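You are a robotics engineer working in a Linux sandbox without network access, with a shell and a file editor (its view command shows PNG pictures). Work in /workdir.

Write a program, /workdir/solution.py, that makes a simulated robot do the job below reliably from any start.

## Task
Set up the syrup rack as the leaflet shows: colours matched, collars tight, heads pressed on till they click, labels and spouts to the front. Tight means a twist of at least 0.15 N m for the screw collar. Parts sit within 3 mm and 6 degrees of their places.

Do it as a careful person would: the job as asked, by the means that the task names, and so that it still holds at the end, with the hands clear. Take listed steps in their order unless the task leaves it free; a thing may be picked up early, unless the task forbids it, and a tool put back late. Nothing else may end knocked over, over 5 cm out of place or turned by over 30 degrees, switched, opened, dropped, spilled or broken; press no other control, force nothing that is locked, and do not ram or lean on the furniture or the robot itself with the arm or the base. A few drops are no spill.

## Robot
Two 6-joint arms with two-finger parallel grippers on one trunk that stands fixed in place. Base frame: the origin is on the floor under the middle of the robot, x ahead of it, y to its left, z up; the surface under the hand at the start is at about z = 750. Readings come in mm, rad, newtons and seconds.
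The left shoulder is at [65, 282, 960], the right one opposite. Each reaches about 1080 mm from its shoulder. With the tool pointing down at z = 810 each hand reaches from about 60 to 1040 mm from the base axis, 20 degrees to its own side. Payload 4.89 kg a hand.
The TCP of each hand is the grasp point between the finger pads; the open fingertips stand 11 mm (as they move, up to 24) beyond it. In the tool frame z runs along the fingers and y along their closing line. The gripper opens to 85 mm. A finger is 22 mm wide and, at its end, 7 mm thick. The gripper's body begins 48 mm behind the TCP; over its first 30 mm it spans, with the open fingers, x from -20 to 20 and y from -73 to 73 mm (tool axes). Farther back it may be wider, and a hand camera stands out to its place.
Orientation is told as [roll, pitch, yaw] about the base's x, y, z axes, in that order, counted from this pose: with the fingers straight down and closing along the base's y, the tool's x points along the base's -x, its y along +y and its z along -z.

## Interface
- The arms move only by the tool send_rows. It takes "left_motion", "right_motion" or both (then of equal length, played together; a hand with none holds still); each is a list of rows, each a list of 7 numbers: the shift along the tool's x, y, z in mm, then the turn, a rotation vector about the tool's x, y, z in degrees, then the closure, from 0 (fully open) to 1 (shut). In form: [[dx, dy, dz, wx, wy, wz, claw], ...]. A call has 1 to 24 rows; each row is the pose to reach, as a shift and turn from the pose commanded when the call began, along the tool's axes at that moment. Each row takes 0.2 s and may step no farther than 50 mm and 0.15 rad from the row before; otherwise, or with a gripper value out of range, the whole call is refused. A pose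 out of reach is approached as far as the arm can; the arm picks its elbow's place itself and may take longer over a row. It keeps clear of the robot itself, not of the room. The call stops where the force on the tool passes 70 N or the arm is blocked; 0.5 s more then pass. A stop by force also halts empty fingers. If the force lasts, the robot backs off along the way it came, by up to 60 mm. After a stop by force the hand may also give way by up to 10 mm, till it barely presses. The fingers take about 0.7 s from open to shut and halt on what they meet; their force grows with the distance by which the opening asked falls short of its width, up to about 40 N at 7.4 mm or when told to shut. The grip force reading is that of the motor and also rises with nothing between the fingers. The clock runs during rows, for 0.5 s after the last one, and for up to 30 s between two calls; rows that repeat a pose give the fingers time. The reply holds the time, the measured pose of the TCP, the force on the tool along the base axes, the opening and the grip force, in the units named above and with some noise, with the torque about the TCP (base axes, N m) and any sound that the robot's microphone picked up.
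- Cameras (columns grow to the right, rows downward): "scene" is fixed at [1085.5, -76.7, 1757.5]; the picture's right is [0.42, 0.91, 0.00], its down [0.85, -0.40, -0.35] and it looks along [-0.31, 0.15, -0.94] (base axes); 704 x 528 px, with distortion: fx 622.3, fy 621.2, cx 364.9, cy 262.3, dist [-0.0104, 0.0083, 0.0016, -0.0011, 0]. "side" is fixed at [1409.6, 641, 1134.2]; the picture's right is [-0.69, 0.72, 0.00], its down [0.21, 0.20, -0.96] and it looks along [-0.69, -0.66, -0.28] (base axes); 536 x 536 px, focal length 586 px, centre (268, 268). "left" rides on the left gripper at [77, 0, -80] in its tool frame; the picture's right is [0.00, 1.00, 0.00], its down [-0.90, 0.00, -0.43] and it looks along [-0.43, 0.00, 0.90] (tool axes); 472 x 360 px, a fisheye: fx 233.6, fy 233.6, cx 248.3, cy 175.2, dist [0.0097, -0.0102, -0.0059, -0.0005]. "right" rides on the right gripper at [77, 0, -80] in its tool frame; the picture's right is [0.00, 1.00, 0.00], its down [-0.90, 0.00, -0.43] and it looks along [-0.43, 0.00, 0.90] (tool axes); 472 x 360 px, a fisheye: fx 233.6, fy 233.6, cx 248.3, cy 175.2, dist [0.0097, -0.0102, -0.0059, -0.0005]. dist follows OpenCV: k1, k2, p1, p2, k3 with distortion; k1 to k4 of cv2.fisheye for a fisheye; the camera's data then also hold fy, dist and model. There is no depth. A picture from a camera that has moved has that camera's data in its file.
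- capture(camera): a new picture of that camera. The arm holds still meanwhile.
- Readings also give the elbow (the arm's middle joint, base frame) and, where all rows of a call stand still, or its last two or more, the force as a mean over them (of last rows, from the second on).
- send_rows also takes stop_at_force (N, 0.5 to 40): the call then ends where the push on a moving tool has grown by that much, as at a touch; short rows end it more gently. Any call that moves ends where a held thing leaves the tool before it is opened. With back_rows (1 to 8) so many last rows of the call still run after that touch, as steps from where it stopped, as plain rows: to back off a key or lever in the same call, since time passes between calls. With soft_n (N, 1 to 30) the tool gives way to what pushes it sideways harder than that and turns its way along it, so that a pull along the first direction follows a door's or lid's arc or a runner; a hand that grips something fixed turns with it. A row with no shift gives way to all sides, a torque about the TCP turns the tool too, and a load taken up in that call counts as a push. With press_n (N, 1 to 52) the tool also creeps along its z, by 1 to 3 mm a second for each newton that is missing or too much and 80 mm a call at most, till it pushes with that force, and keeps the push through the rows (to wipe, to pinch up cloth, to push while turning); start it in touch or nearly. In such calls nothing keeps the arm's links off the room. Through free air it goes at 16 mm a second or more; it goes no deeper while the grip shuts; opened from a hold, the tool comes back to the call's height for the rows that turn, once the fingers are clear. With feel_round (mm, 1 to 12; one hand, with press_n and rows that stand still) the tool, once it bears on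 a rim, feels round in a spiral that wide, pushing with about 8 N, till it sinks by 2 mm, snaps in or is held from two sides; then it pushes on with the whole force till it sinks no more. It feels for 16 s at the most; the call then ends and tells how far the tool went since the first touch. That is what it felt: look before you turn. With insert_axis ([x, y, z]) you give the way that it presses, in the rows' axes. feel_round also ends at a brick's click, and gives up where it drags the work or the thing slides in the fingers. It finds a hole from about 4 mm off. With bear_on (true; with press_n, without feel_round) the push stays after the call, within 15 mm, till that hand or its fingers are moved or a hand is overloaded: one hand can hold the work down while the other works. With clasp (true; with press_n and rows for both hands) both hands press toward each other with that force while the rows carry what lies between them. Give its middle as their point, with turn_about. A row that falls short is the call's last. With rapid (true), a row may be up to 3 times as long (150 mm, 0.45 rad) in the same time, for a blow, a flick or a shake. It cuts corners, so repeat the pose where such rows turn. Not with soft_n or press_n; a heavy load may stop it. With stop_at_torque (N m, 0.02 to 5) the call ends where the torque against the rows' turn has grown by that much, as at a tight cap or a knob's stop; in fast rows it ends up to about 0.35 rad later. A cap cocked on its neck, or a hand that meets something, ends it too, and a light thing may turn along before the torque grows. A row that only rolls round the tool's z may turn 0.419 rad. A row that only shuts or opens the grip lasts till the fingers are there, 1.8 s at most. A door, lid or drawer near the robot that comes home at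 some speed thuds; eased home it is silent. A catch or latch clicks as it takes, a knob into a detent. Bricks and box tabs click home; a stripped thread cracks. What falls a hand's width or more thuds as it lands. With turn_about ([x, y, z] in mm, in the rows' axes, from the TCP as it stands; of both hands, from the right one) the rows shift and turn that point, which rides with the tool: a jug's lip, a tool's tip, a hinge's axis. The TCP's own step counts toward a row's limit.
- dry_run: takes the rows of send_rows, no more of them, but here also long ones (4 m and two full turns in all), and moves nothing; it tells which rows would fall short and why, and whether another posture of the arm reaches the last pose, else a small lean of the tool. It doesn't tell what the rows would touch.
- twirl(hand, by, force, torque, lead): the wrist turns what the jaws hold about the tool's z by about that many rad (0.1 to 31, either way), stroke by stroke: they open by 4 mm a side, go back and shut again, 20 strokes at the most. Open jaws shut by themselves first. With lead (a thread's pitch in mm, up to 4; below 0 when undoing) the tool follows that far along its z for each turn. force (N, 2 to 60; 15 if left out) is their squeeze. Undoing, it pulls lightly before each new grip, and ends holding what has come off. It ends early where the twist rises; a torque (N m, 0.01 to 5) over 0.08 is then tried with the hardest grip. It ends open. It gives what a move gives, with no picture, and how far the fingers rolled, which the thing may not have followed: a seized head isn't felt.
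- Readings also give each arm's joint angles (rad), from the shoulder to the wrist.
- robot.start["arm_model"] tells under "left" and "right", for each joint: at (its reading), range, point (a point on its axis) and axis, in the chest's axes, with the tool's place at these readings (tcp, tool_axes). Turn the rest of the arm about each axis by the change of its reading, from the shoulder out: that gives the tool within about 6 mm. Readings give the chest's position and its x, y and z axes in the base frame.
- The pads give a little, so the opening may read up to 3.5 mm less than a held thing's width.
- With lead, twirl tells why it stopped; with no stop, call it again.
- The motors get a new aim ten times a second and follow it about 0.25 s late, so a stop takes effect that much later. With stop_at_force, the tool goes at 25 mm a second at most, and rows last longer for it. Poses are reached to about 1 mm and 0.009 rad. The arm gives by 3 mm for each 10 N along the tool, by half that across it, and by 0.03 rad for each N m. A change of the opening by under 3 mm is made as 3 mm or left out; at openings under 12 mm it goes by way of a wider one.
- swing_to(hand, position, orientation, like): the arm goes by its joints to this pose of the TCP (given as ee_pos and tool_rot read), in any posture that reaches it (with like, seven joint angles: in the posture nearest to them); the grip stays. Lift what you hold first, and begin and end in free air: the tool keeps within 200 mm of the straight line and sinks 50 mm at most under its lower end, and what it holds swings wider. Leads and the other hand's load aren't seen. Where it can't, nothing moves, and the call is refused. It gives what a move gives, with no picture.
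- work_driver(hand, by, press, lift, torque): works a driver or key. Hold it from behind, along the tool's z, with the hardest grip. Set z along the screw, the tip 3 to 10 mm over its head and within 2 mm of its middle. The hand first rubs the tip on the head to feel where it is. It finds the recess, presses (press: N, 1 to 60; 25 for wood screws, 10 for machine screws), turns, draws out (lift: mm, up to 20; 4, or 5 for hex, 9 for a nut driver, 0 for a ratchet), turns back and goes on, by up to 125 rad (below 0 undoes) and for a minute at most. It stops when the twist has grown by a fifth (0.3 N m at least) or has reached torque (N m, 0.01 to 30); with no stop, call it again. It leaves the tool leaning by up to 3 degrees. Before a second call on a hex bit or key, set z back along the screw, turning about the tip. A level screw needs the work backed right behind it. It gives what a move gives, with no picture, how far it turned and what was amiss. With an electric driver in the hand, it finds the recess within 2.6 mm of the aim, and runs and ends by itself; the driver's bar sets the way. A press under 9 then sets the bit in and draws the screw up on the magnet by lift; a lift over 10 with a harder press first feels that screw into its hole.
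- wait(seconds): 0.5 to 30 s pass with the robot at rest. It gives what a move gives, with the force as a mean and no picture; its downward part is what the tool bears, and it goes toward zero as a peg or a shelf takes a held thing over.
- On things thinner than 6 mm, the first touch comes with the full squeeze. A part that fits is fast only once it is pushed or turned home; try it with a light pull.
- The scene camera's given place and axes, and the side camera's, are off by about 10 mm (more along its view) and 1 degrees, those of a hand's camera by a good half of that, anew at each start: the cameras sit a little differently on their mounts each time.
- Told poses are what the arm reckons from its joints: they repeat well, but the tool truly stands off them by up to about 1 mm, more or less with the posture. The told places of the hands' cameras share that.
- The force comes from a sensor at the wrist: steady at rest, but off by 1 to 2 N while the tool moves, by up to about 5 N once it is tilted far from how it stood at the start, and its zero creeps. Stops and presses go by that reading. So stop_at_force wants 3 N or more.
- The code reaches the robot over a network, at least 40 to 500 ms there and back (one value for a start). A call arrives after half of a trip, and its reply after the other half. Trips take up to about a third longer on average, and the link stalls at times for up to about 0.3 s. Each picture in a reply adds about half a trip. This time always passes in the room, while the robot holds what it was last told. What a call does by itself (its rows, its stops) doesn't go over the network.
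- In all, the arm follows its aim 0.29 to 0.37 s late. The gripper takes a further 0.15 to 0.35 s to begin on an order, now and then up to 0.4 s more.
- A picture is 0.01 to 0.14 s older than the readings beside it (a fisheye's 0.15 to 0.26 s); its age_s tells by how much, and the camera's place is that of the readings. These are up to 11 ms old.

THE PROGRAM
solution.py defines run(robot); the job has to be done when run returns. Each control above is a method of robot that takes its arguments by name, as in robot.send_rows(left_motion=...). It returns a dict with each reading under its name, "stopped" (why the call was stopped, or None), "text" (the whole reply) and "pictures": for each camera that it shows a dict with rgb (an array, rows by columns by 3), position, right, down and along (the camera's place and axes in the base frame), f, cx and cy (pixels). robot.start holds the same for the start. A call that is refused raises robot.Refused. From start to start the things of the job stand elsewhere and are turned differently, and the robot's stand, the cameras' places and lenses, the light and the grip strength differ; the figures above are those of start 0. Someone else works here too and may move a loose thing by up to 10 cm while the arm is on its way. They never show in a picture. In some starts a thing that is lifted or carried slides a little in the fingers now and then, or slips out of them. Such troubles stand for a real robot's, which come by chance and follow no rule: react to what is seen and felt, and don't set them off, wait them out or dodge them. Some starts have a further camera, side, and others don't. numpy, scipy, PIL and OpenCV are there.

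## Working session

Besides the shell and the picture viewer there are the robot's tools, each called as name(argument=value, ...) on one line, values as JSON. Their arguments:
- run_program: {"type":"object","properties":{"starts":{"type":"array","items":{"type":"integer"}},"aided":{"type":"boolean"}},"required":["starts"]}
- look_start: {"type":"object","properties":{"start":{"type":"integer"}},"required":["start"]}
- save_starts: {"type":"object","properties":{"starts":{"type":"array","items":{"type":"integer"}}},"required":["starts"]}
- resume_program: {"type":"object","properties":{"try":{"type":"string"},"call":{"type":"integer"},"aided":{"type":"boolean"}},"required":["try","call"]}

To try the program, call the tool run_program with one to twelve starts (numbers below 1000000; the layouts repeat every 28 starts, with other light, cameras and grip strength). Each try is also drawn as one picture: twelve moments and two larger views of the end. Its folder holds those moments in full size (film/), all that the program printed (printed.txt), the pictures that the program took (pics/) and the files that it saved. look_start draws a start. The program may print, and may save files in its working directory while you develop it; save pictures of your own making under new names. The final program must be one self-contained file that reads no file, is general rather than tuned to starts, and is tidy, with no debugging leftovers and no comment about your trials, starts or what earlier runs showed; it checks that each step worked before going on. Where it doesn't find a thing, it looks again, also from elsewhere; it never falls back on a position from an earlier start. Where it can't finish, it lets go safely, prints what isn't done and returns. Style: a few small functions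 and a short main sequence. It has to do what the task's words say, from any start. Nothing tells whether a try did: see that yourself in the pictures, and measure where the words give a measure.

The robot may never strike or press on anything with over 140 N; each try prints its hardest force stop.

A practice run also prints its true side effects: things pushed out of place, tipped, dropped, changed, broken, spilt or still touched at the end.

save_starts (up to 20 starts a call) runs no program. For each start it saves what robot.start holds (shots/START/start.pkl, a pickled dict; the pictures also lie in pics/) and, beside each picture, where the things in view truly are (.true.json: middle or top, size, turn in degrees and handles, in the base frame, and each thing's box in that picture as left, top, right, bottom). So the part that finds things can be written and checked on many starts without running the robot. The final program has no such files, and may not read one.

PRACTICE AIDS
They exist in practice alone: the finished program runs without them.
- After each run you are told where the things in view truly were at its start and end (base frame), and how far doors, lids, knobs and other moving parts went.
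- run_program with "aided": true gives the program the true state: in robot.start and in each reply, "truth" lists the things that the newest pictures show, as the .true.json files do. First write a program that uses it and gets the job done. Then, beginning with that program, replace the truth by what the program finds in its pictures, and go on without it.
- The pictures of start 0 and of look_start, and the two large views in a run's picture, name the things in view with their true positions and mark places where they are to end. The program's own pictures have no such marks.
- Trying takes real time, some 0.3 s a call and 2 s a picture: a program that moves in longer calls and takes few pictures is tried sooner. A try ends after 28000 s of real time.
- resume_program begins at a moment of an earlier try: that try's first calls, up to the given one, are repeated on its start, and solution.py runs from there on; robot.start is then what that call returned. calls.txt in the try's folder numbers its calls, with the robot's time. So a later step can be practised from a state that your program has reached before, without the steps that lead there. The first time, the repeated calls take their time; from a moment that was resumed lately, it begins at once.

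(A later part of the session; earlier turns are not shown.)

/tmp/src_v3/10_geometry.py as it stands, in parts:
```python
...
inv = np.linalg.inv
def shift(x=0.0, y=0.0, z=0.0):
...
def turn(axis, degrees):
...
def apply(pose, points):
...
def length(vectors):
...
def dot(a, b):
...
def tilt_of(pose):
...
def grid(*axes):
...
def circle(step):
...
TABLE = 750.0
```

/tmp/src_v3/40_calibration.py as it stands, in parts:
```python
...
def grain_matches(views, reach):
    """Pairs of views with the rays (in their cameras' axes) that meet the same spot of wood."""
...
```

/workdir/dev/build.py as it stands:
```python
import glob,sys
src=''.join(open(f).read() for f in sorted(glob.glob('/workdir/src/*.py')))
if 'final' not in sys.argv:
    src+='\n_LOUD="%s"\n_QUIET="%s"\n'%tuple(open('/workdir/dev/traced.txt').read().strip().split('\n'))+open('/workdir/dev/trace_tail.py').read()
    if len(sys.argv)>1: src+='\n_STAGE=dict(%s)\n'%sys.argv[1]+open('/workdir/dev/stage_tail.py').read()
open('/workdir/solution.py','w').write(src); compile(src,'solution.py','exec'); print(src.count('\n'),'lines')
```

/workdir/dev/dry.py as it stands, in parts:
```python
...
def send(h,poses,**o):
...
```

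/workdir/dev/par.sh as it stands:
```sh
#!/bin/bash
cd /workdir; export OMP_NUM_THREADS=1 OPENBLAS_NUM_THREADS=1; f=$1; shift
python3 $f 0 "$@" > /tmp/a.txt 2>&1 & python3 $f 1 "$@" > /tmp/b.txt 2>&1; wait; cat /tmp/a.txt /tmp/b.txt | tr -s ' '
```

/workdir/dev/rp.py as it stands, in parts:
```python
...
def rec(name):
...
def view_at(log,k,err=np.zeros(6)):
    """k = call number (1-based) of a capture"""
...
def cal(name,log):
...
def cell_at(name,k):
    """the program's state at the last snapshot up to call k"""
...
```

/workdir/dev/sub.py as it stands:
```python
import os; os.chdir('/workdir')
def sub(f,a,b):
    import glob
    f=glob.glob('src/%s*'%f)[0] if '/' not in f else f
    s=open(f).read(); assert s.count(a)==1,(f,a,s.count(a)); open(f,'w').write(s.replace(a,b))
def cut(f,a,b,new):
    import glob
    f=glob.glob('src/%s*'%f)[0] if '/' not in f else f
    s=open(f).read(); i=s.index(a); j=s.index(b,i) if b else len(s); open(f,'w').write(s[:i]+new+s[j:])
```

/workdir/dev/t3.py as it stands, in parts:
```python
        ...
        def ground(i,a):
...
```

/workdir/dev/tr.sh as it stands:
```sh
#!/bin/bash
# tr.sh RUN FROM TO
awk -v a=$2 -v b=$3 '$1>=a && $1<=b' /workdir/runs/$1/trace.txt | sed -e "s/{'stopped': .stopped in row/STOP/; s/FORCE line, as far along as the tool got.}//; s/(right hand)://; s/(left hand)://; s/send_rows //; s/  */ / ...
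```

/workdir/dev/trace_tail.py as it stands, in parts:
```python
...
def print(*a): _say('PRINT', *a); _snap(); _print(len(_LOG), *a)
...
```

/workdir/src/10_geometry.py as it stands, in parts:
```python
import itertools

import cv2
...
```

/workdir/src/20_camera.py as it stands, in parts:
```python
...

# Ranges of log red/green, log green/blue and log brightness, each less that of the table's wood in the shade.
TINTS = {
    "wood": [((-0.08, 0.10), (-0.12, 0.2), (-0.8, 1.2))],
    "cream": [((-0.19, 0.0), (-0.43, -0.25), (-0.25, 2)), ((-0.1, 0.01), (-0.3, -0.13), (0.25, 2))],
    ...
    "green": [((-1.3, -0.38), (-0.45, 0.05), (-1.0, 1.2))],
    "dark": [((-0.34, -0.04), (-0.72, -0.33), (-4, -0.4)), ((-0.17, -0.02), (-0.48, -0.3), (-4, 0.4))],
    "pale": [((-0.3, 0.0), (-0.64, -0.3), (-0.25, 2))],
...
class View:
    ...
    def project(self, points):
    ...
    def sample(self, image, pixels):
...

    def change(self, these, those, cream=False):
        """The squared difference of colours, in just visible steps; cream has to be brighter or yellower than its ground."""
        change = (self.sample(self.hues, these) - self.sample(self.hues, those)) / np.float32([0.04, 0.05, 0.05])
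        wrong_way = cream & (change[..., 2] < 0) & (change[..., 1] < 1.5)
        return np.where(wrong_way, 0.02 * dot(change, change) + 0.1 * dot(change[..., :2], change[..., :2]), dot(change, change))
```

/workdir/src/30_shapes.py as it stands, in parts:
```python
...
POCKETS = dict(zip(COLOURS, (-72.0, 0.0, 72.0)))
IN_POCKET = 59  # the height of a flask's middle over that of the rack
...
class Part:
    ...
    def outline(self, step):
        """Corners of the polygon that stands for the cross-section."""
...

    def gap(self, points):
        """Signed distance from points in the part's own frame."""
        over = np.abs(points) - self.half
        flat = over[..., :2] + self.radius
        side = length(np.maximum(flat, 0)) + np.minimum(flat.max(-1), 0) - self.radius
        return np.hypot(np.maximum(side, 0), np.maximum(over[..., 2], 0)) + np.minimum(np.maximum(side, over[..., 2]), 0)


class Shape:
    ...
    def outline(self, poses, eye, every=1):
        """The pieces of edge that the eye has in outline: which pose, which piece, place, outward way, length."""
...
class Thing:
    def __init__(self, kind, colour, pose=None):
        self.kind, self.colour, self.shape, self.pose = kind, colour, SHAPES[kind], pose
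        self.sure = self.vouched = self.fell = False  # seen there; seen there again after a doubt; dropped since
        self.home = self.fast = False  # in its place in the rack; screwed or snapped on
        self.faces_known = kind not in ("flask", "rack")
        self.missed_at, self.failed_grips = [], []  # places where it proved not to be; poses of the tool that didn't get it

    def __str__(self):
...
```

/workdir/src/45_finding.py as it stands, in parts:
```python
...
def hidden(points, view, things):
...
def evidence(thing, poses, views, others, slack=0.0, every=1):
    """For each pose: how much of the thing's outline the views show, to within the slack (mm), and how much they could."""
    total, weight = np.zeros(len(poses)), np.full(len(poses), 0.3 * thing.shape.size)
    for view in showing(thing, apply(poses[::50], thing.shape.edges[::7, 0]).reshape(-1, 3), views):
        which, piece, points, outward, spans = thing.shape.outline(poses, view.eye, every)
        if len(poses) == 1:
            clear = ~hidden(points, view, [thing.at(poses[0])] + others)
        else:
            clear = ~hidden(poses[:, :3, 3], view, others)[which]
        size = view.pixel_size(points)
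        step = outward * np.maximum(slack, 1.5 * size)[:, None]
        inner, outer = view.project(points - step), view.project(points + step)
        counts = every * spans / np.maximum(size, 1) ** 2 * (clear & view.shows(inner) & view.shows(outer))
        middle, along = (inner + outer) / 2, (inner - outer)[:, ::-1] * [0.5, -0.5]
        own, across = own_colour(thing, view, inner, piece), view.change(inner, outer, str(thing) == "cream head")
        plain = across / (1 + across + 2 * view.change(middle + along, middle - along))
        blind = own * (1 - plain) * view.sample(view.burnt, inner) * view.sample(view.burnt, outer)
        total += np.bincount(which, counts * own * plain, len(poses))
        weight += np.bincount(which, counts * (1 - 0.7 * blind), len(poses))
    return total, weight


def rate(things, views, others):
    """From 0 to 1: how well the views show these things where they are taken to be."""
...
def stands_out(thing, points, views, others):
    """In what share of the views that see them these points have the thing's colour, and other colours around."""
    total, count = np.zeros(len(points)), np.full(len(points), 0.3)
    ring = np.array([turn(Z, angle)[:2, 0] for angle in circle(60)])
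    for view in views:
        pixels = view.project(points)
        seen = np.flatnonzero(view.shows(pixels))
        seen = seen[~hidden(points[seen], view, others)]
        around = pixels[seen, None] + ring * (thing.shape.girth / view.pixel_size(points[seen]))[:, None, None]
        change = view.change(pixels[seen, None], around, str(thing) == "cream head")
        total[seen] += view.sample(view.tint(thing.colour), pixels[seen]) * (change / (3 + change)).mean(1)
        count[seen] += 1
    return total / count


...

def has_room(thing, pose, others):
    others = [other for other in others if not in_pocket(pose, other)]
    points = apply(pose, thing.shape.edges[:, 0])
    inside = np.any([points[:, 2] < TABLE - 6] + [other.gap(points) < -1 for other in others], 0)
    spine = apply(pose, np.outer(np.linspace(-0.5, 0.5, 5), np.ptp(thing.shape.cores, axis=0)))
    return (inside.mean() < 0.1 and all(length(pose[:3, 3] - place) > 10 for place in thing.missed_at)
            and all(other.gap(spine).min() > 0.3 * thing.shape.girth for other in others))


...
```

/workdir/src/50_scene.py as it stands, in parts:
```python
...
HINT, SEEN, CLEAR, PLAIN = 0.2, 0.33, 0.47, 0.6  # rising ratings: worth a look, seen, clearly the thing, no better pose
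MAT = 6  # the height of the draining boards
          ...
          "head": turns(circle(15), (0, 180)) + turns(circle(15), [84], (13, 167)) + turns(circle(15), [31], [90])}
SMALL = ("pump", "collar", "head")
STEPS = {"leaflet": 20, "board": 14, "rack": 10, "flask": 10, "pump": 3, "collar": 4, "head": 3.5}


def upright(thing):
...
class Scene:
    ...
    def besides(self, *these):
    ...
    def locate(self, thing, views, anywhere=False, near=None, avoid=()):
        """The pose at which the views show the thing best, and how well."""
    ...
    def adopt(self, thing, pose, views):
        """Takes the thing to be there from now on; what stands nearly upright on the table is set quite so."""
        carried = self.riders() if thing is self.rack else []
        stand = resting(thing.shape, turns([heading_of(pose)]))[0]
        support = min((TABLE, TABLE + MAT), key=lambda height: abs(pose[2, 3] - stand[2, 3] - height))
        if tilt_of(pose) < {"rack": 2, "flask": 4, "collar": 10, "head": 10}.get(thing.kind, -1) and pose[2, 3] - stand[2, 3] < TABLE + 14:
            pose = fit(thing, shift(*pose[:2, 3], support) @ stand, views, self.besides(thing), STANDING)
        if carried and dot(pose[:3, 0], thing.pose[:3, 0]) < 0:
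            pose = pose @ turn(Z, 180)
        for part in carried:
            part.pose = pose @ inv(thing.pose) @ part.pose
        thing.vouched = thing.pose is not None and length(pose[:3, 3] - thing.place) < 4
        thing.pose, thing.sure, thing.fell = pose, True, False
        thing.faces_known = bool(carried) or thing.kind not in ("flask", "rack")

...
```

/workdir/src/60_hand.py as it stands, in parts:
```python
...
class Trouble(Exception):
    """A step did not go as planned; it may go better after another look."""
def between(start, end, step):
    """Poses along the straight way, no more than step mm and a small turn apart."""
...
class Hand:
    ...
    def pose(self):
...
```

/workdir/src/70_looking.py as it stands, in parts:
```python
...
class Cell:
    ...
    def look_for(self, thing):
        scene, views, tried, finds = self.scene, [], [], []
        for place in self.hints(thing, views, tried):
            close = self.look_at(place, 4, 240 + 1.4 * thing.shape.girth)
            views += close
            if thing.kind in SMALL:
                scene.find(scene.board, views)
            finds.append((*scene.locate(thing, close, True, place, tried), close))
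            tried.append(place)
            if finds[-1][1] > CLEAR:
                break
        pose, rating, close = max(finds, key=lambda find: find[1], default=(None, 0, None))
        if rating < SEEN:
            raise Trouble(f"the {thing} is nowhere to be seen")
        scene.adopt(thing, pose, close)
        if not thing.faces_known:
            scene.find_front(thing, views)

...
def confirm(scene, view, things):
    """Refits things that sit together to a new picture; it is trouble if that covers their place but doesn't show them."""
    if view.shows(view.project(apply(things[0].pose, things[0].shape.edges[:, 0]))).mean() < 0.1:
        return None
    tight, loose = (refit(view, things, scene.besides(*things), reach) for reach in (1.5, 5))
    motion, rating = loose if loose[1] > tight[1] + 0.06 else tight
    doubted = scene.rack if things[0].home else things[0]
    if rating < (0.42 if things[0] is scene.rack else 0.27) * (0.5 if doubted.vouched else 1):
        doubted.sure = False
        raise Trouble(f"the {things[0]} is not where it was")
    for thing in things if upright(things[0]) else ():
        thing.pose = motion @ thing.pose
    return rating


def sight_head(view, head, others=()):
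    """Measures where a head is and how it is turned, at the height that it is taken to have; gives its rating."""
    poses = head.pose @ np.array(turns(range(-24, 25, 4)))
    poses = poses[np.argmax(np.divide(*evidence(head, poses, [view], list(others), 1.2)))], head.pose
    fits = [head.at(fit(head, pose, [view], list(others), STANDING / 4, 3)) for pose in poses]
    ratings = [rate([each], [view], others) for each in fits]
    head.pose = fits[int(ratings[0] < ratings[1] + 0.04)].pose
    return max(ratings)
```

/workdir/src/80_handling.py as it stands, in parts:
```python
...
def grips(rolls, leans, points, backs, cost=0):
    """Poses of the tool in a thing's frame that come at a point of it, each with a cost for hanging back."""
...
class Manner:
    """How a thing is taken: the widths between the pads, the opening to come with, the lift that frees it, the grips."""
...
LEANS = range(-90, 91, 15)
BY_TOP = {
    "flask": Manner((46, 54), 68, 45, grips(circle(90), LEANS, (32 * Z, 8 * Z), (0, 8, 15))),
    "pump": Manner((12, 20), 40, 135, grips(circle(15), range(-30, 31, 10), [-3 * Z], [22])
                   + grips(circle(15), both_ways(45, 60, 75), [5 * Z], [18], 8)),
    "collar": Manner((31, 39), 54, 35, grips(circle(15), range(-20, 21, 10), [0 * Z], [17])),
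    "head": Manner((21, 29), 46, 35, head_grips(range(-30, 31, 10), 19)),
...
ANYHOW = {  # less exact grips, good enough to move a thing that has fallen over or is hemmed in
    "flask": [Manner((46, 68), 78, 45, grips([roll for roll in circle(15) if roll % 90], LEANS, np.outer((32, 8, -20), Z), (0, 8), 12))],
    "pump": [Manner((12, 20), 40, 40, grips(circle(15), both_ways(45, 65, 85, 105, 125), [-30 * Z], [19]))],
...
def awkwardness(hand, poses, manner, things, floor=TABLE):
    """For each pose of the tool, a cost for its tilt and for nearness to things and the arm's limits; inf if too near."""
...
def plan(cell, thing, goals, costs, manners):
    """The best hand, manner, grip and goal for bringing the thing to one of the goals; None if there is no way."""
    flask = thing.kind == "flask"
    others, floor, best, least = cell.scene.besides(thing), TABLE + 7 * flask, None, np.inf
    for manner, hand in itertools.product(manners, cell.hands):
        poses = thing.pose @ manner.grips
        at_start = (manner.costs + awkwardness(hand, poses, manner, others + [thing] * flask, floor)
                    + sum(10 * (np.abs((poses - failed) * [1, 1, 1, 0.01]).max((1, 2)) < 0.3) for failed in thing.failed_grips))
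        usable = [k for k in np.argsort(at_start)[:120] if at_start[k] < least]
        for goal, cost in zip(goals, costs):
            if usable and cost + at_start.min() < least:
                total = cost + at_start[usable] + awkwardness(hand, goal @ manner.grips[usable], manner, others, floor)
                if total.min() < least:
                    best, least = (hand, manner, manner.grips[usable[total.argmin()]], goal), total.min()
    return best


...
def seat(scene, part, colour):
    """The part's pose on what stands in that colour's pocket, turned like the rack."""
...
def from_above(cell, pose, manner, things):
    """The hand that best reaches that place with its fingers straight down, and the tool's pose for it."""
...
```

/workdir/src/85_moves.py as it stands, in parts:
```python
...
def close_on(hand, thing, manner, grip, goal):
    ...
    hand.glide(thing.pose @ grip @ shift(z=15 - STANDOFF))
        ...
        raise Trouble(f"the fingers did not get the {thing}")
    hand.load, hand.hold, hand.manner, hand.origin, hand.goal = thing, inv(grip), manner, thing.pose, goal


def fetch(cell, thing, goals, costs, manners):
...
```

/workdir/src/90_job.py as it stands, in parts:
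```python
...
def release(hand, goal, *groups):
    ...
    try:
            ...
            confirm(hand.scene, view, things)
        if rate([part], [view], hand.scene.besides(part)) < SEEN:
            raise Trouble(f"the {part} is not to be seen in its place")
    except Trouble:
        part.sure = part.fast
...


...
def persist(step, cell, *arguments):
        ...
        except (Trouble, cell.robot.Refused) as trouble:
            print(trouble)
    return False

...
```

View /workdir/view/a.png

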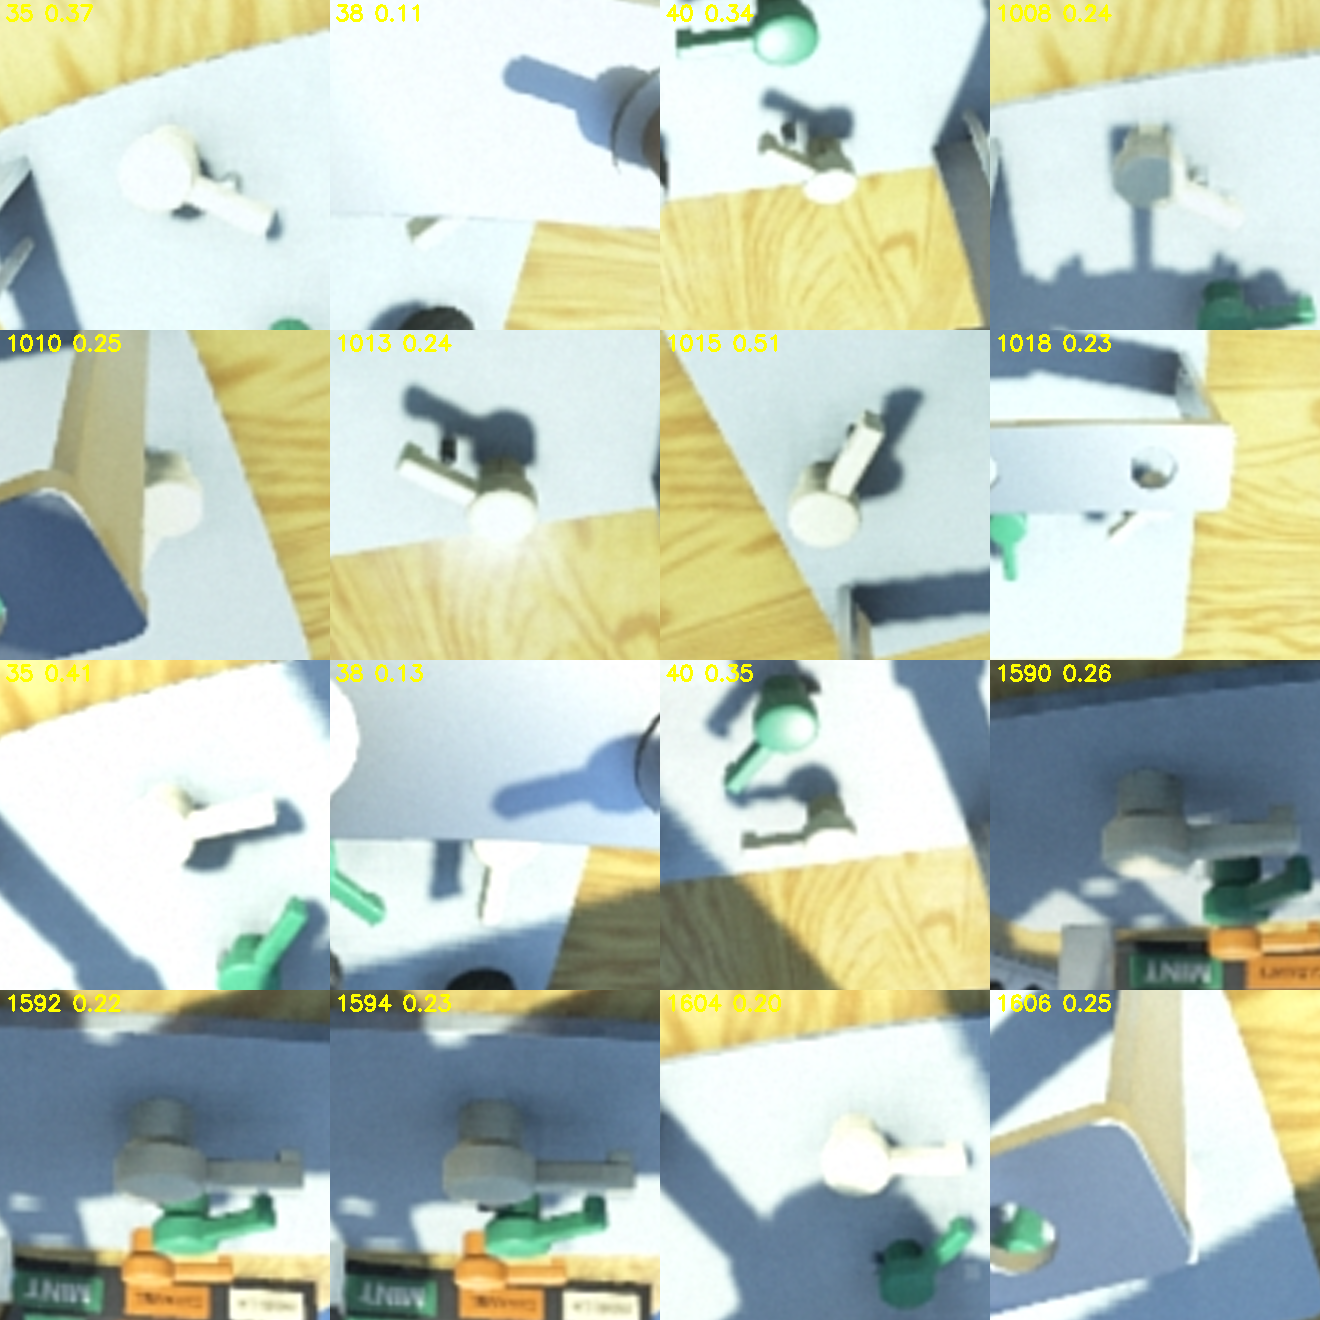

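```bash
cd /workdir; dev/tr.sh 025_start1052 1079 1100 200 | head -14; dev/tr.sh 025_start1027 41 75 200 | grep -v locate | head -24; r=025_start; python3 dev/show.py ${r}1052:1084:cream_head ${r}1027:45:green_flask:110 ${r}1023:221:green_pump
```

```text
1079 locate board -> (728.4 261.1 755.6 h0.2 t0.1) 0.65 (728.4 261.1 755.6 h0.2 t0.1) 
1079 adopt board (728.4 261.1 755.6 h0.2 t0.1) -> (728.4 261.1 755.6 h0.2 t0.1) 
1079 find board -> 0.65 (728.4 261.1 755.6 h0.2 t0.1) 
1079 locate cream head True -> (656.7 185.2 766.6 h77.7 t88.7) 0.24 (713.7 349.5 768.5 h49.9 t0.0) UNSURE err[1.4 0.5 0.5] h46.0 t0
1079 adopt cream head (711.9 350.8 766.2 h45.0 t3.4) -> (712.0 351.3 768.5 h46.7 t0.0) err[-0.8 1.7 0.5] h46.0 t0
1079 put_on_head cream head cream
1079 plan cream head -> left (-0.0 -9.5 19.5 h90.0 t150.0) (788.9 16.2 938.5 h-141.5 t0.0) (712.0 351.3 768.5 h46.7 t0.0) err[-0.8 1.7 0.5] h46.0 t0
1082 confirm [cream head+0] -> 0.50 (712.7 349.9 768.5 h45.6 t0.0) err[-0.3 0.1 0.5] h46.0 t0
1084 !! MOVED cream pump head [723. 340. 768.] -> [656. 299. 768.] yaw 46.0 -172.0 tilt 0 180 in tool [-14. 0. 74.5] [ 3.3 -75.9 24.6]
1089 fetch cream head -> (712.7 349.9 768.5 h45.6 t0.0) UNSURE err[-0.3 0.1 0.5] h46.0 t0
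1089 take cream head -> (712.7 349.9 768.5 h45.6 t0.0) UNSURE err[-0.3 0.1 0.5] h46.0 t0
1089 PRINT the fingers did not get the cream head
1089 fit_head cream
1099 locate board -> (728.4 260.7 755.6 h0.2 t0.1) 0.63 (728.4 261.1 755.6 h0.2 t0.1) 
 45 confirm [green flask+0] -> 0.71 (788.4 -156.3 785.0 h128.6 t90.3) FACES? err[ 0.4 -0.3 -0. ] h128.0 t90
 52 fetch green flask -> (788.4 -156.3 785.0 h128.6 t90.3) UNSURE FACES? err[ 0.4 -0.3 -0. ] h128.0 t90
 52 PRINT the fingers did not get the green flask
 52 right_flask green
 63 adopt green flask (788.6 -156.8 785.3 h128.3 t90.3) -> (788.6 -156.8 785.3 h128.3 t90.3) FACES? err[0.6 0.2 0.3] h128.0 t90
 63 find_front green flask -> (788.6 -156.8 785.3 h128.3 t90.3) FACES? err[0.6 0.2 0.3] h128.0 t90
 63 stand_aside green flask
 63 plan green flask -> right (-5.7 5.7 32.0 h-45.0 t90.0) (570.0 -490.0 818.7 h150.0 t0.0) (788.6 -156.8 785.3 h128.3 t90.3) FACES? err[0.6 0.2 0.3] h128.0 t90
 65 confirm [green flask+0] -> 0.68 (788.6 -156.8 785.3 h128.3 t90.3) FACES? err[0.6 0.2 0.3] h128.0 t90
 71 !! MOVED mint flask [ 788. -157. 785.] -> [ 790. -161. 782.] yaw 128.0 125.0 tilt 90 90 in tool [-32.5 -0. 8.2] [-33.3 4.9 10.5]
 72 !! MOVED mint flask [ 790. -161. 782.] -> [ 794. -164. 778.] yaw 125.0 86.0 tilt 90 92 in tool [-33.3 4.9 10.5] [-31.8 10.1 88.3]
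 72 fetch green flask -> (788.6 -156.8 785.3 h128.3 t90.3) UNSURE FACES? err[0.6 0.2 0.3] h128.0 t90
 72 PRINT the fingers did not get the green flask
 72 right_flask green
```

View /workdir/view/a.png

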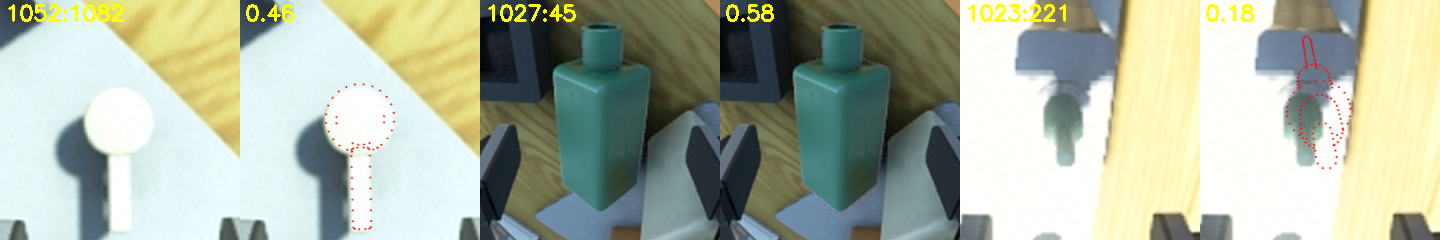

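```bash
cd /workdir; cat > dev/t28.py <<'E'
exec(open('/workdir/dev/rp.py').read())
import re
st,L=rec('025_start1027')
for k in list(range(46,52))+list(range(66,72)):
    n,a,r=L[k-1]; print(k,{x:y for x,y in a.items() if 'motion' not in x},r['right_ee_pos'],r['right_wrist_force'],r['right_gripper_width'],str(r['stopped'])[:30])
for name in ('025_start1049','025_start1052','025_start1029','025_start1018','025_start1001','025_start1013','017_start90'):
    tr=open(f'runs/{name}/trace.txt').read().split('\n'); st,L=rec(name); E=cal(name,L); H=[]; rs=[]
    for a in tr:
        m=re.match(r'\s*(\d+)\s+confirm\s+\[(\w+) flask\+2\]',a)
        if not m: continue
        k=int(m[1]); sc=cell_at(name,k).scene; c=sc.collars[m[2]]; v=view_at(L,k,E[L[k-1][1]['camera']])
        if length(c.place-sc.flasks[m[2]].place)>80: continue
        _,_,p,o,_=c.shape.outline(c.pose[None],v.eye); ok=~hidden(p,v,sc.besides(c)); H+=list(v.sample(v.hues,v.project(p[ok]-2*o[ok]))); rs.append(rate([c],[v],sc.besides(c)))
    print(name,np.array(rs),*np.percentile(H,[10,30,50,70,90],axis=0).T)
E
python3 dev/t28.py | sed 's/0\././g'
```

```text
46 {} [822.7, -146.3, 851.6] [-.9, .1, -.1] 78.4 None
47 {'stop_at_force': 6} [813.6, -137.6, 792.3] [-.7, .3, -.4] 78.4 None
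48 {} [814.6, -137.7, 792.3] [-.7, .5, -.4] 78.4 None
49 {} [814.7, -138.0, 793.3] [-.8, .6, -.1] 78.4 None
50 {} [814.6, -138.1, 793.6] [-.8, .4, -.2] 7.4 None
51 {} [814.6, -138.0, 793.6] [-.8, .5, -.2] 78.4 None
66 {} [821.6, -146.6, 851.5] [-.7, .4, -.5] 78.4 None
67 {'stop_at_force': 6} [814.3, -138.6, 794.0] [-.2, .6, .1] 78.4 None
68 {} [815.1, -138.0, 792.6] [-.6, .3, -.2] 78.4 None
69 {} [814.9, -137.9, 792.7] [-.4, .2, -.6] 78.4 None
70 {} [814.6, -138.3, 793.0] [-1.0, .0, -.5] 7.4 None
71 {} [814.6, -138.2, 792.9] [-.3, .5, -.6] 78.4 None
025_start1049 [.51 .46 .43 .23 .27 .4 ] [-.12 -.08 -.06 -.03  .03] [-.42 -.35 -.32 -.27 -.17] [-.66 -.23 -.13 -.02  .21]
025_start1052 [.38 .37 .47 .31 .47 .48 .52 .5 ] [-.32 -.19 -.1  -.08 -.01] [-.57 -.51 -.38 -.31 -.19] [-1.09 -.95 -.61 -.17  .17]
025_start1029 [.67 .65 .56 .56 .53 .32 .59 .62 .45 .55 .28 .26] [-.2  -.14 -.12 -.09  .01] [-.5  -.47 -.41 -.34 -.26] [-1.07 -.6  -.36 -.19  .01]
025_start1018 [.84 .87 .91 .66 .63 .55 .53 .49 .58 .82 .42 .52] [-.28 -.23 -.19 -.13 -.04] [-.6  -.56 -.53 -.44 -.31] [-1.07 -.98 -.89 -.67 -.31]
025_start1001 [.61 .56 .46 .56 .51 .17 .74 .68 .21 .5  .4  .26] [-.25 -.14 -.12 -.08  .01] [-.47 -.41 -.36 -.32 -.24] [-1.11 -.58 -.32 -.13  .39]
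025_start1013 [.84 .84 .83 .62 .63 .53 .63 .61 .63 .81 .62 .1 ] [-.43 -.25 -.18 -.13 -.05] [-.6  -.55 -.5  -.44 -.33] [-1.08 -.93 -.81 -.66 -.39]
017_start90 [.8  .81 .84 .46 .43 .52 .53 .47 .62 .89 .43 .51] [-.37 -.25 -.22 -.16 -.03] [-.59 -.56 -.53 -.46 -.39] [-1.08 -1.   -.93 -.8  -.51]
```

```bash
cd /workdir; cat > /tmp/e.py <<'E'
exec(open('/workdir/dev/sub.py').read())
sub('90','''        if rate([part], [view], hand.scene.besides(part)) < SEEN:
            raise Trouble(f"the {part} is not to be seen in its place")
''','')
sub('20','((-0.17, -0.02), (-0.48, -0.3), (-4, 0.4))','((-0.17, 0.02), (-0.48, -0.22), (-4, 0.35))')
sub('80','Manner((46, 68), 78','Manner((46, 73), 79')
cut('70','    motion, rating = loose if','def sight_head','''    motion, rating = loose if loose[1] > max(tight[1] + 0.06, CLEAR) else tight
    doubted, least = scene.rack if things[0].home else things[0], 0.42 if things[0] is scene.rack else 0.27
    if rating > least:
        for thing in things if upright(things[0]) else ():
            thing.pose = motion @ thing.pose
    elif not doubted.vouched or (doubted is scene.rack and rating < least / 2):  # else it is put down to glare
        doubted.sure = False
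        raise Trouble(f"the {things[0]} is not where it was")
    return rating


''')
sub('70','''            finds.append((*scene.locate(thing, close, True, place, tried), close))
''','''            pose, rating = scene.locate(thing, close, True, place, tried)
            again = thing.kind in SMALL and rating > HINT and thing.is_at(pose)
            finds.append((pose, rating * (1.25 if again else 1), close))
''')
sub('50','thing.vouched = thing.pose is not None and length(pose[:3, 3] - thing.place) < 4','thing.vouched = thing.is_at(pose)')
sub('30','''    def gap(self, points):
        """The distance from each point to the thing;''','''    def is_at(self, pose):
        return self.pose is not None and length(pose[:3, 3] - self.place) < 4

    def gap(self, points):
        """The distance from each point to the thing;''')
sub('85','''inv(grip), manner, thing.pose, goal
''','''inv(grip), manner, thing.pose, goal
    thing.vouched = False
''')
E
python3 /tmp/e.py; python3 dev/t28.py | tail -7 | sed 's/0\././g' | cut -d']' -f1; grep -h -E "^ *[0-9]+ +confirm" runs/025_start10{01,03,08,13,18,21,23,27,29,35}/trace.txt | sed -E 's/.*\[(cream |orange |green )?([a-z]+\+[0-9])\] -> ([0-9.]+).*/\2 \3/' | grep -v confirm | sort | awk '{n[$1]++; if(n[$1]<=5) v[$1]=v[$1]" "$2} END{for(k in n) print k,n[k],v[k]}'
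```

```text
025_start1049 [.7  .66 .68 .32 .38 .53
025_start1052 [.62 .62 .67 .37 .52 .55 .59 .59
025_start1029 [.68 .65 .74 .61 .62 .44 .64 .66 .51 .7  .4  .32
025_start1018 [.84 .87 .91 .75 .72 .67 .62 .55 .61 .82 .5  .56
025_start1001 [.58 .53 .74 .65 .6  .29 .77 .7  .24 .66 .44 .37
025_start1013 [.86 .85 .83 .7  .72 .63 .63 .61 .63 .84 .67 .1 
017_start90 [.8  .81 .84 .6  .6  .63 .53 .48 .62 .91 .51 .51
rack+1 21  0.48 0.56 0.61 0.65 0.78
rack+2 20  0.57 0.58 0.61 0.63 0.64
pump+0 34  0.14 0.18 0.25 0.30 0.32
head+0 30  0.29 0.49 0.57 0.59 0.61
collar+0 32  0.78 0.80 0.81 0.83 0.83
flask+0 103  0.38 0.41 0.41 0.43 0.44
flask+1 60  0.36 0.39 0.40 0.42 0.42
flask+2 120  0.31 0.33 0.33 0.33 0.34
rack+0 32  0.62 0.65 0.66 0.71 0.71
```

```bash
cd /workdir; cat src/40_calibration.py; python3 dev/build.py final; python3 -m pyflakes solution.py 2>&1 | head; awk 'length>125' solution.py | wc -l; awk 'length>135' solution.py; python3 - <<'E'
import ast,re
src=open('solution.py').read(); t=ast.parse(src)
names=[n.name for n in ast.walk(t) if isinstance(n,(ast.FunctionDef,ast.ClassDef))]+[x.id for n in t.body if isinstance(n,ast.Assign) for tg in n.targets for x in ast.walk(tg) if isinstance(x,ast.Name)]
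print([n for n in names if len(re.findall(r'\b'+n+r'\b',src))<2])
print(sorted([(n.end_lineno-n.lineno+1,n.name) for n in ast.walk(t) if isinstance(n,ast.FunctionDef)])[-8:], len([n for n in ast.walk(t) if isinstance(n,ast.FunctionDef)]))
E
```

```text
# ---------------------------------------------------------------- calibration on the grain of the table top

CELL = 1.5
MAP_X, MAP_Y = np.arange(380, 1040, CELL), np.arange(-750, 750, CELL)
MAP = grid(MAP_X, MAP_Y, [TABLE]).reshape(len(MAP_X), len(MAP_Y), 3)


def grain_map(view):
    """The view's fine pattern laid out on the table's plane, and where that is bare wood seen from near by."""
    pixels = view.project(MAP)
    grain = np.log(view.sample(view.rgb[..., 1].astype(np.float32), pixels) + 10)
    grain = cv2.GaussianBlur(grain, (0, 0), 1.2) - cv2.GaussianBlur(grain, (0, 0), 5)
    grain /= np.sqrt(cv2.GaussianBlur(grain * grain, (0, 0), 5) + 1e-4)
    good = view.shows(pixels) & (view.pixel_size(MAP) < 2.65) & (view.sample(view.tint("wood"), pixels) > 0.1)
    return grain, cv2.erode(good.astype(np.uint8), np.ones((33, 33))) > 0


def match_patch(first, second, u, v, reach, size=14):
    """How far a patch of one map lies off in the other, and the weight matrix of that; None if unsure."""
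    wide = size + reach
    scores = cv2.matchTemplate(second[u - wide:u + wide + 1, v - wide:v + wide + 1],
                               first[u - size:u + size + 1, v - size:v + size + 1], cv2.TM_CCOEFF_NORMED)
    m, n = np.unravel_index(scores.argmax(), scores.shape)
    if scores[m, n] < 0.7 or min(m, n) == 0 or max(m, n) == 2 * reach:
        return None
    w = scores[m - 1:m + 2, n - 1:n + 2]
    slope, mixed = np.array([w[2, 1] - w[0, 1], w[1, 2] - w[1, 0]]) / 2, (w[0, 2] + w[2, 0] - w[2, 2] - w[0, 0]) / 4
    bend = np.array([[2 * w[1, 1] - w[2, 1] - w[0, 1], mixed], [mixed, 2 * w[1, 1] - w[1, 2] - w[1, 0]]])
    if np.linalg.eigvalsh(bend)[0] < 0.015:
        return None
    return CELL * (np.array([m, n]) - reach + np.linalg.solve(bend, slope)), np.linalg.cholesky(bend / 0.1).T


def grain_matches(views, reach):
    """Pairs of views with the rays (in their cameras' axes) that meet the same spot of wood."""
    maps, found = [grain_map(view) for view in views], []
    spots = grid(range(40, len(MAP_X) - 40, 16), range(40, len(MAP_Y) - 40, 16)).astype(int)
    for pair in itertools.combinations(range(len(views)), 2):
        (first, good), (second, also) = maps[pair[0]], maps[pair[1]]
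        for u, v in spots[(good & also)[tuple(spots.T)]]:
            match = match_patch(first, second, u, v, reach)
            if match:
                ends = MAP[u, v], MAP[u, v] + [*match[0], 0]
                found.append((pair, [(end - views[k].eye) @ views[k].pose[:3, :3] for k, end in zip(pair, ends)], match[1]))
    return [np.array(column) for column in zip(*found)]


def calibrate(views):
    """How a hand's camera sits off its told place: the error that makes its views agree on the table's grain."""
    told = np.array([view.told for view in views])
    spread = np.r_[[8] * 3, [0.012] * 3, 0.5, [0.2] * 3 * len(views)]  # the camera, the table's height, each view

    def misfit(x):
        poses = told @ nudge(x[:6])
        eyes, ways = (poses[:, :3, 3] + x[7:].reshape(-1, 3))[pairs], (poses[pairs, :3, :3] @ rays[..., None])[..., 0]
        spots = eyes + ways * ((TABLE + x[6] - eyes[..., 2]) / ways[..., 2])[..., None]
        return (weights @ (spots[:, 0] - spots[:, 1])[:, :2, None]).ravel()

    x = np.zeros(len(spread))
    for reach, scales in ((24, (8, 4, 4, 1.5, 1.5, 1.5, 0.5, 0.5)), (8, (1.5, 1, 0.5)), (3, (0.4, 0.4, 0.4))):
        pairs, rays, weights = grain_matches(views, reach)
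        for scale in scales:
            off = misfit(x)
            slopes = np.array([misfit(x + step) - off for step in np.diag(spread * 1e-3)]).T * 1e3
            trust = np.repeat((1 + (length(off.reshape(-1, 2)) / scale) ** 2) ** -2, 2) / (2 * scale) ** 2
            x -= spread * np.linalg.solve(slopes.T @ (slopes * trust[:, None]) + np.eye(len(x)),
                                          slopes.T @ (trust * off) + x / spread)
        for view in views:
            view.correct(x[:6])
    return x[:6]
1655 lines
python3.13: No module named pyflakes
10
        if tilt_of(pose) < {"rack": 2, "flask": 4, "collar": 10, "head": 10}.get(thing.kind, -1) and pose[2, 3] - stand[2, 3] < TABLE + 14:
    "flask": [Manner((46, 73), 79, 45, grips([roll for roll in circle(15) if roll % 90], LEANS, np.outer((32, 8, -20), Z), (0, 8), 12))],
['__str__']
[(17, 'seat_flask'), (18, 'ascent'), (18, 'close_on'), (19, 'look_for'), (20, 'evidence'), (20, 'find_edges'), (20, 'get_to_know'), (23, 'calibrate')] 165
```

```bash
cd /workdir; awk 'length>125{print FILENAME": "$0}' src/*.py
```

```text
src/20_camera.py:         return np.where(wrong_way, 0.02 * dot(change, change) + 0.1 * dot(change[..., :2], change[..., :2]), dot(change, change))
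src/45_finding.py:     best, rows = np.clip((merit * np.exp(-(steps[4:-4] / reach) ** 2 / 2)).argmax(1), 1, len(steps) - 10), np.arange(len(points))
src/45_finding.py:     return rack.kind == "rack" and length(apply(rack.pose, grid(list(POCKETS.values()), [0], [IN_POCKET])) - pose[:3, 3]).min() < 6
src/45_finding.py:     points = apply(pose, grid(np.arange(-10, 11, 4), [-25.2], np.arange(-4, 5, 2), [17, 9, 2, -4, -12]) @ np.eye(3)[[0, 1, 2, 2]])
src/50_scene.py:         if tilt_of(pose) < {"rack": 2, "flask": 4, "collar": 10, "head": 10}.get(thing.kind, -1) and pose[2, 3] - stand[2, 3] < TABLE + 14:
src/60_hand.py:         return self.send(between(self.pose, pose, max(step, length(pose[:3, 3] - self.pose[:3, 3]) / 16)), stop_at_force=force)
src/80_handling.py:     "flask": [Manner((46, 73), 79, 45, grips([roll for roll in circle(15) if roll % 90], LEANS, np.outer((32, 8, -20), Z), (0, 8), 12))],
src/80_handling.py:              Manner((21, 29), 40, 30, [(turn(X, 90) @ grip, cost) for grip, cost in grips((0, 180), circle(15), [0 * Z], (20, 24))]),
src/80_handling.py:                     + sum(10 * (np.abs((poses - failed) * [1, 1, 1, 0.01]).max((1, 2)) < 0.3) for failed in thing.failed_grips))
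src/90_job.py:     hand, home = from_above(cell, shift(z=12 + 24) @ seat(cell.scene, head, colour), BY_TOP["head"], cell.scene.besides(head))
```

```bash
cd /workdir; cat > /tmp/e.py <<'E'
exec(open('/workdir/dev/sub.py').read())
sub('10','import itertools\n','''"""Sets up the syrup rack in the leaflet's order: rack, flasks, pumps, collars, heads.

The hand cameras are calibrated on the grain of the table, and each thing is found by fitting its outline to their
pictures. A thing is looked at again just before it is gripped and after it is let go, and is set in its place by
touch. A step that goes wrong raises Trouble and is begun anew from what is then seen.
"""
import itertools
''')
sub('20','''    def change(self, these, those, cream=False):
        """The squared difference of colours, in just visible steps; cream has to be brighter or yellower than its ground."""''',
'''    def change(self, these, those, faint=False):
        """The squared difference of colours in just visible steps; a faint thing has to be brighter or yellower."""''')
sub('20','''        wrong_way = cream & (change[..., 2] < 0) & (change[..., 1] < 1.5)
        return np.where(wrong_way, 0.02 * dot(change, change) + 0.1 * dot(change[..., :2], change[..., :2]), dot(change, change))''',
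'''        whole, of_hue = dot(change, change), dot(change[..., :2], change[..., :2])
        shadow = faint & (change[..., 2] < 0) & (change[..., 1] < 1.5)
        return np.where(shadow, 0.02 * whole + 0.1 * of_hue, whole)''')
sub('20','''# Ranges of log red/green, log green/blue and log brightness, each less that of the table's wood in the shade.
''','''# Ranges of log red/green, log green/blue and log brightness, each less that of the table's wood in the shade.
# A second range is the same colour in direct sunlight, or where it mirrors the sky.
''')
sub('45','''view.change(inner, outer, str(thing) == "cream head")''','view.change(inner, outer, thing.faint)')
sub('45','''around, str(thing) == "cream head")''','around, thing.faint)')
sub('30','''        self.faces_known = kind not in ("flask", "rack")
''','''        self.faces_known = kind not in ("flask", "rack")
        self.faint = (kind, colour) == ("head", "cream")  # shows less against the board than its own shadow does
''')
sub('45','''    best, rows = np.clip((merit * np.exp(-(steps[4:-4] / reach) ** 2 / 2)).argmax(1), 1, len(steps) - 10), np.arange(len(points))
''','''    best = np.clip((merit * np.exp(-(steps[4:-4] / reach) ** 2 / 2)).argmax(1), 1, len(steps) - 10)
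    rows = np.arange(len(points))
''')
sub('45','''    return rack.kind == "rack" and length(apply(rack.pose, grid(list(POCKETS.values()), [0], [IN_POCKET])) - pose[:3, 3]).min() < 6''',
'''    places = apply(rack.pose, grid(list(POCKETS.values()), [0], [IN_POCKET]))
    return rack.kind == "rack" and length(places - pose[:3, 3]).min() < 6''')
sub('45','''    points = apply(pose, grid(np.arange(-10, 11, 4), [-25.2], np.arange(-4, 5, 2), [17, 9, 2, -4, -12]) @ np.eye(3)[[0, 1, 2, 2]])
''','''    across, shifts, heights = np.arange(-10, 11, 4), np.arange(-4, 5, 2), [17, 9, 2, -4, -12]
    points = apply(pose, grid(across, [-25.2], shifts, heights) @ [X, Y, Z, Z])
''')
sub('45','''def has_room(thing, pose, others):
''','''def has_room(thing, pose, others):
    """Whether the thing could be there: not inside anything else, nor where the fingers have felt nothing."""
''')
sub('50','''        support = min((TABLE, TABLE + MAT), key=lambda height: abs(pose[2, 3] - stand[2, 3] - height))
        if tilt_of(pose) < {"rack": 2, "flask": 4, "collar": 10, "head": 10}.get(thing.kind, -1) and pose[2, 3] - stand[2, 3] < TABLE + 14:
''','''        foot = pose[2, 3] - stand[2, 3]
        if tilt_of(pose) < NEARLY_UPRIGHT.get(thing.kind, -1) and foot < TABLE + 14:
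            support = TABLE + MAT * (foot > TABLE + MAT / 2)
''')
sub('50','''SMALL = ("pump", "collar", "head")
''','''SMALL = ("pump", "collar", "head")
NEARLY_UPRIGHT = {"rack": 2, "flask": 4, "collar": 10, "head": 10}
''')
sub('60','''        return self.send(between(self.pose, pose, max(step, length(pose[:3, 3] - self.pose[:3, 3]) / 16)), stop_at_force=force)''',
'''        step = max(step, length(pose[:3, 3] - self.pose[:3, 3]) / 16)
        return self.send(between(self.pose, pose, step), stop_at_force=force)''')
sub('80','''    "flask": [Manner((46, 73), 79, 45, grips([roll for roll in circle(15) if roll % 90], LEANS, np.outer((32, 8, -20), Z), (0, 8), 12))],''',
'''    "flask": [Manner((46, 73), 79, 45, grips([roll for roll in circle(15) if roll % 90], LEANS,
                                             (32 * Z, 8 * Z, -20 * Z), (0, 8), 12))],''')
sub('80','''             Manner((21, 29), 40, 30, [(turn(X, 90) @ grip, cost) for grip, cost in grips((0, 180), circle(15), [0 * Z], (20, 24))]),''',
'''             Manner((21, 29), 40, 30, [(turn(X, 90) @ grip, cost)
                                       for grip, cost in grips((0, 180), circle(15), [0 * Z], (20, 24))]),''')
sub('80','''        at_start = (manner.costs + awkwardness(hand, poses, manner, others + [thing] * flask, floor)
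                    + sum(10 * (np.abs((poses - failed) * [1, 1, 1, 0.01]).max((1, 2)) < 0.3) for failed in thing.failed_grips))
''','''        failures = sum(np.abs((poses - failed) * [1, 1, 1, 0.01]).max((1, 2)) < 0.3 for failed in thing.failed_grips)
        at_start = manner.costs + awkwardness(hand, poses, manner, others + [thing] * flask, floor) + 10 * failures
''')
sub('90','''    hand, home = from_above(cell, shift(z=12 + 24) @ seat(cell.scene, head, colour), BY_TOP["head"], cell.scene.besides(head))
''','''    tips_on_top = shift(z=12 + 24) @ seat(cell.scene, head, colour)
    hand, home = from_above(cell, tips_on_top, BY_TOP["head"], cell.scene.besides(head))
''')
sub('90','''            print(trouble)''','''            print(f"Setback: {trouble}.")''')
sub('40','''        pairs, rays, weights = grain_matches(views, reach)
''','''        matches = grain_matches(views, reach)
        if not matches:
            break
        pairs, rays, weights = matches
''')
E
python3 /tmp/e.py; awk 'length>125' src/*.py | wc -l; python3 dev/build.py; rm -rf backups/src_v7; cp -r src backups/src_v7; timeout 400 dev/par.sh dev/find_eval.py all 37 150 113 143 56 96| sort -n
```

```text
0
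1781 lines
37 89 71 89 68 64 73 53 54 57 82 81 79 50 40 50 37s
56 79 80 88 59 59 73 65 57 66 92 92 91 63 60 63 44s
96 87 78 92 60 57 86 62 58 62 94 87 87 71 57 63 49s
113 84 71 71 62 60 76 52 50 57 84 82 81 42 48 51 37s
143 83 68 76 63 75 77 49 46 52 86 85 84 59 56 54 47s
150 81 73 64 47 55 65 52 55 58 87 85 84 53 52 54 44s
```

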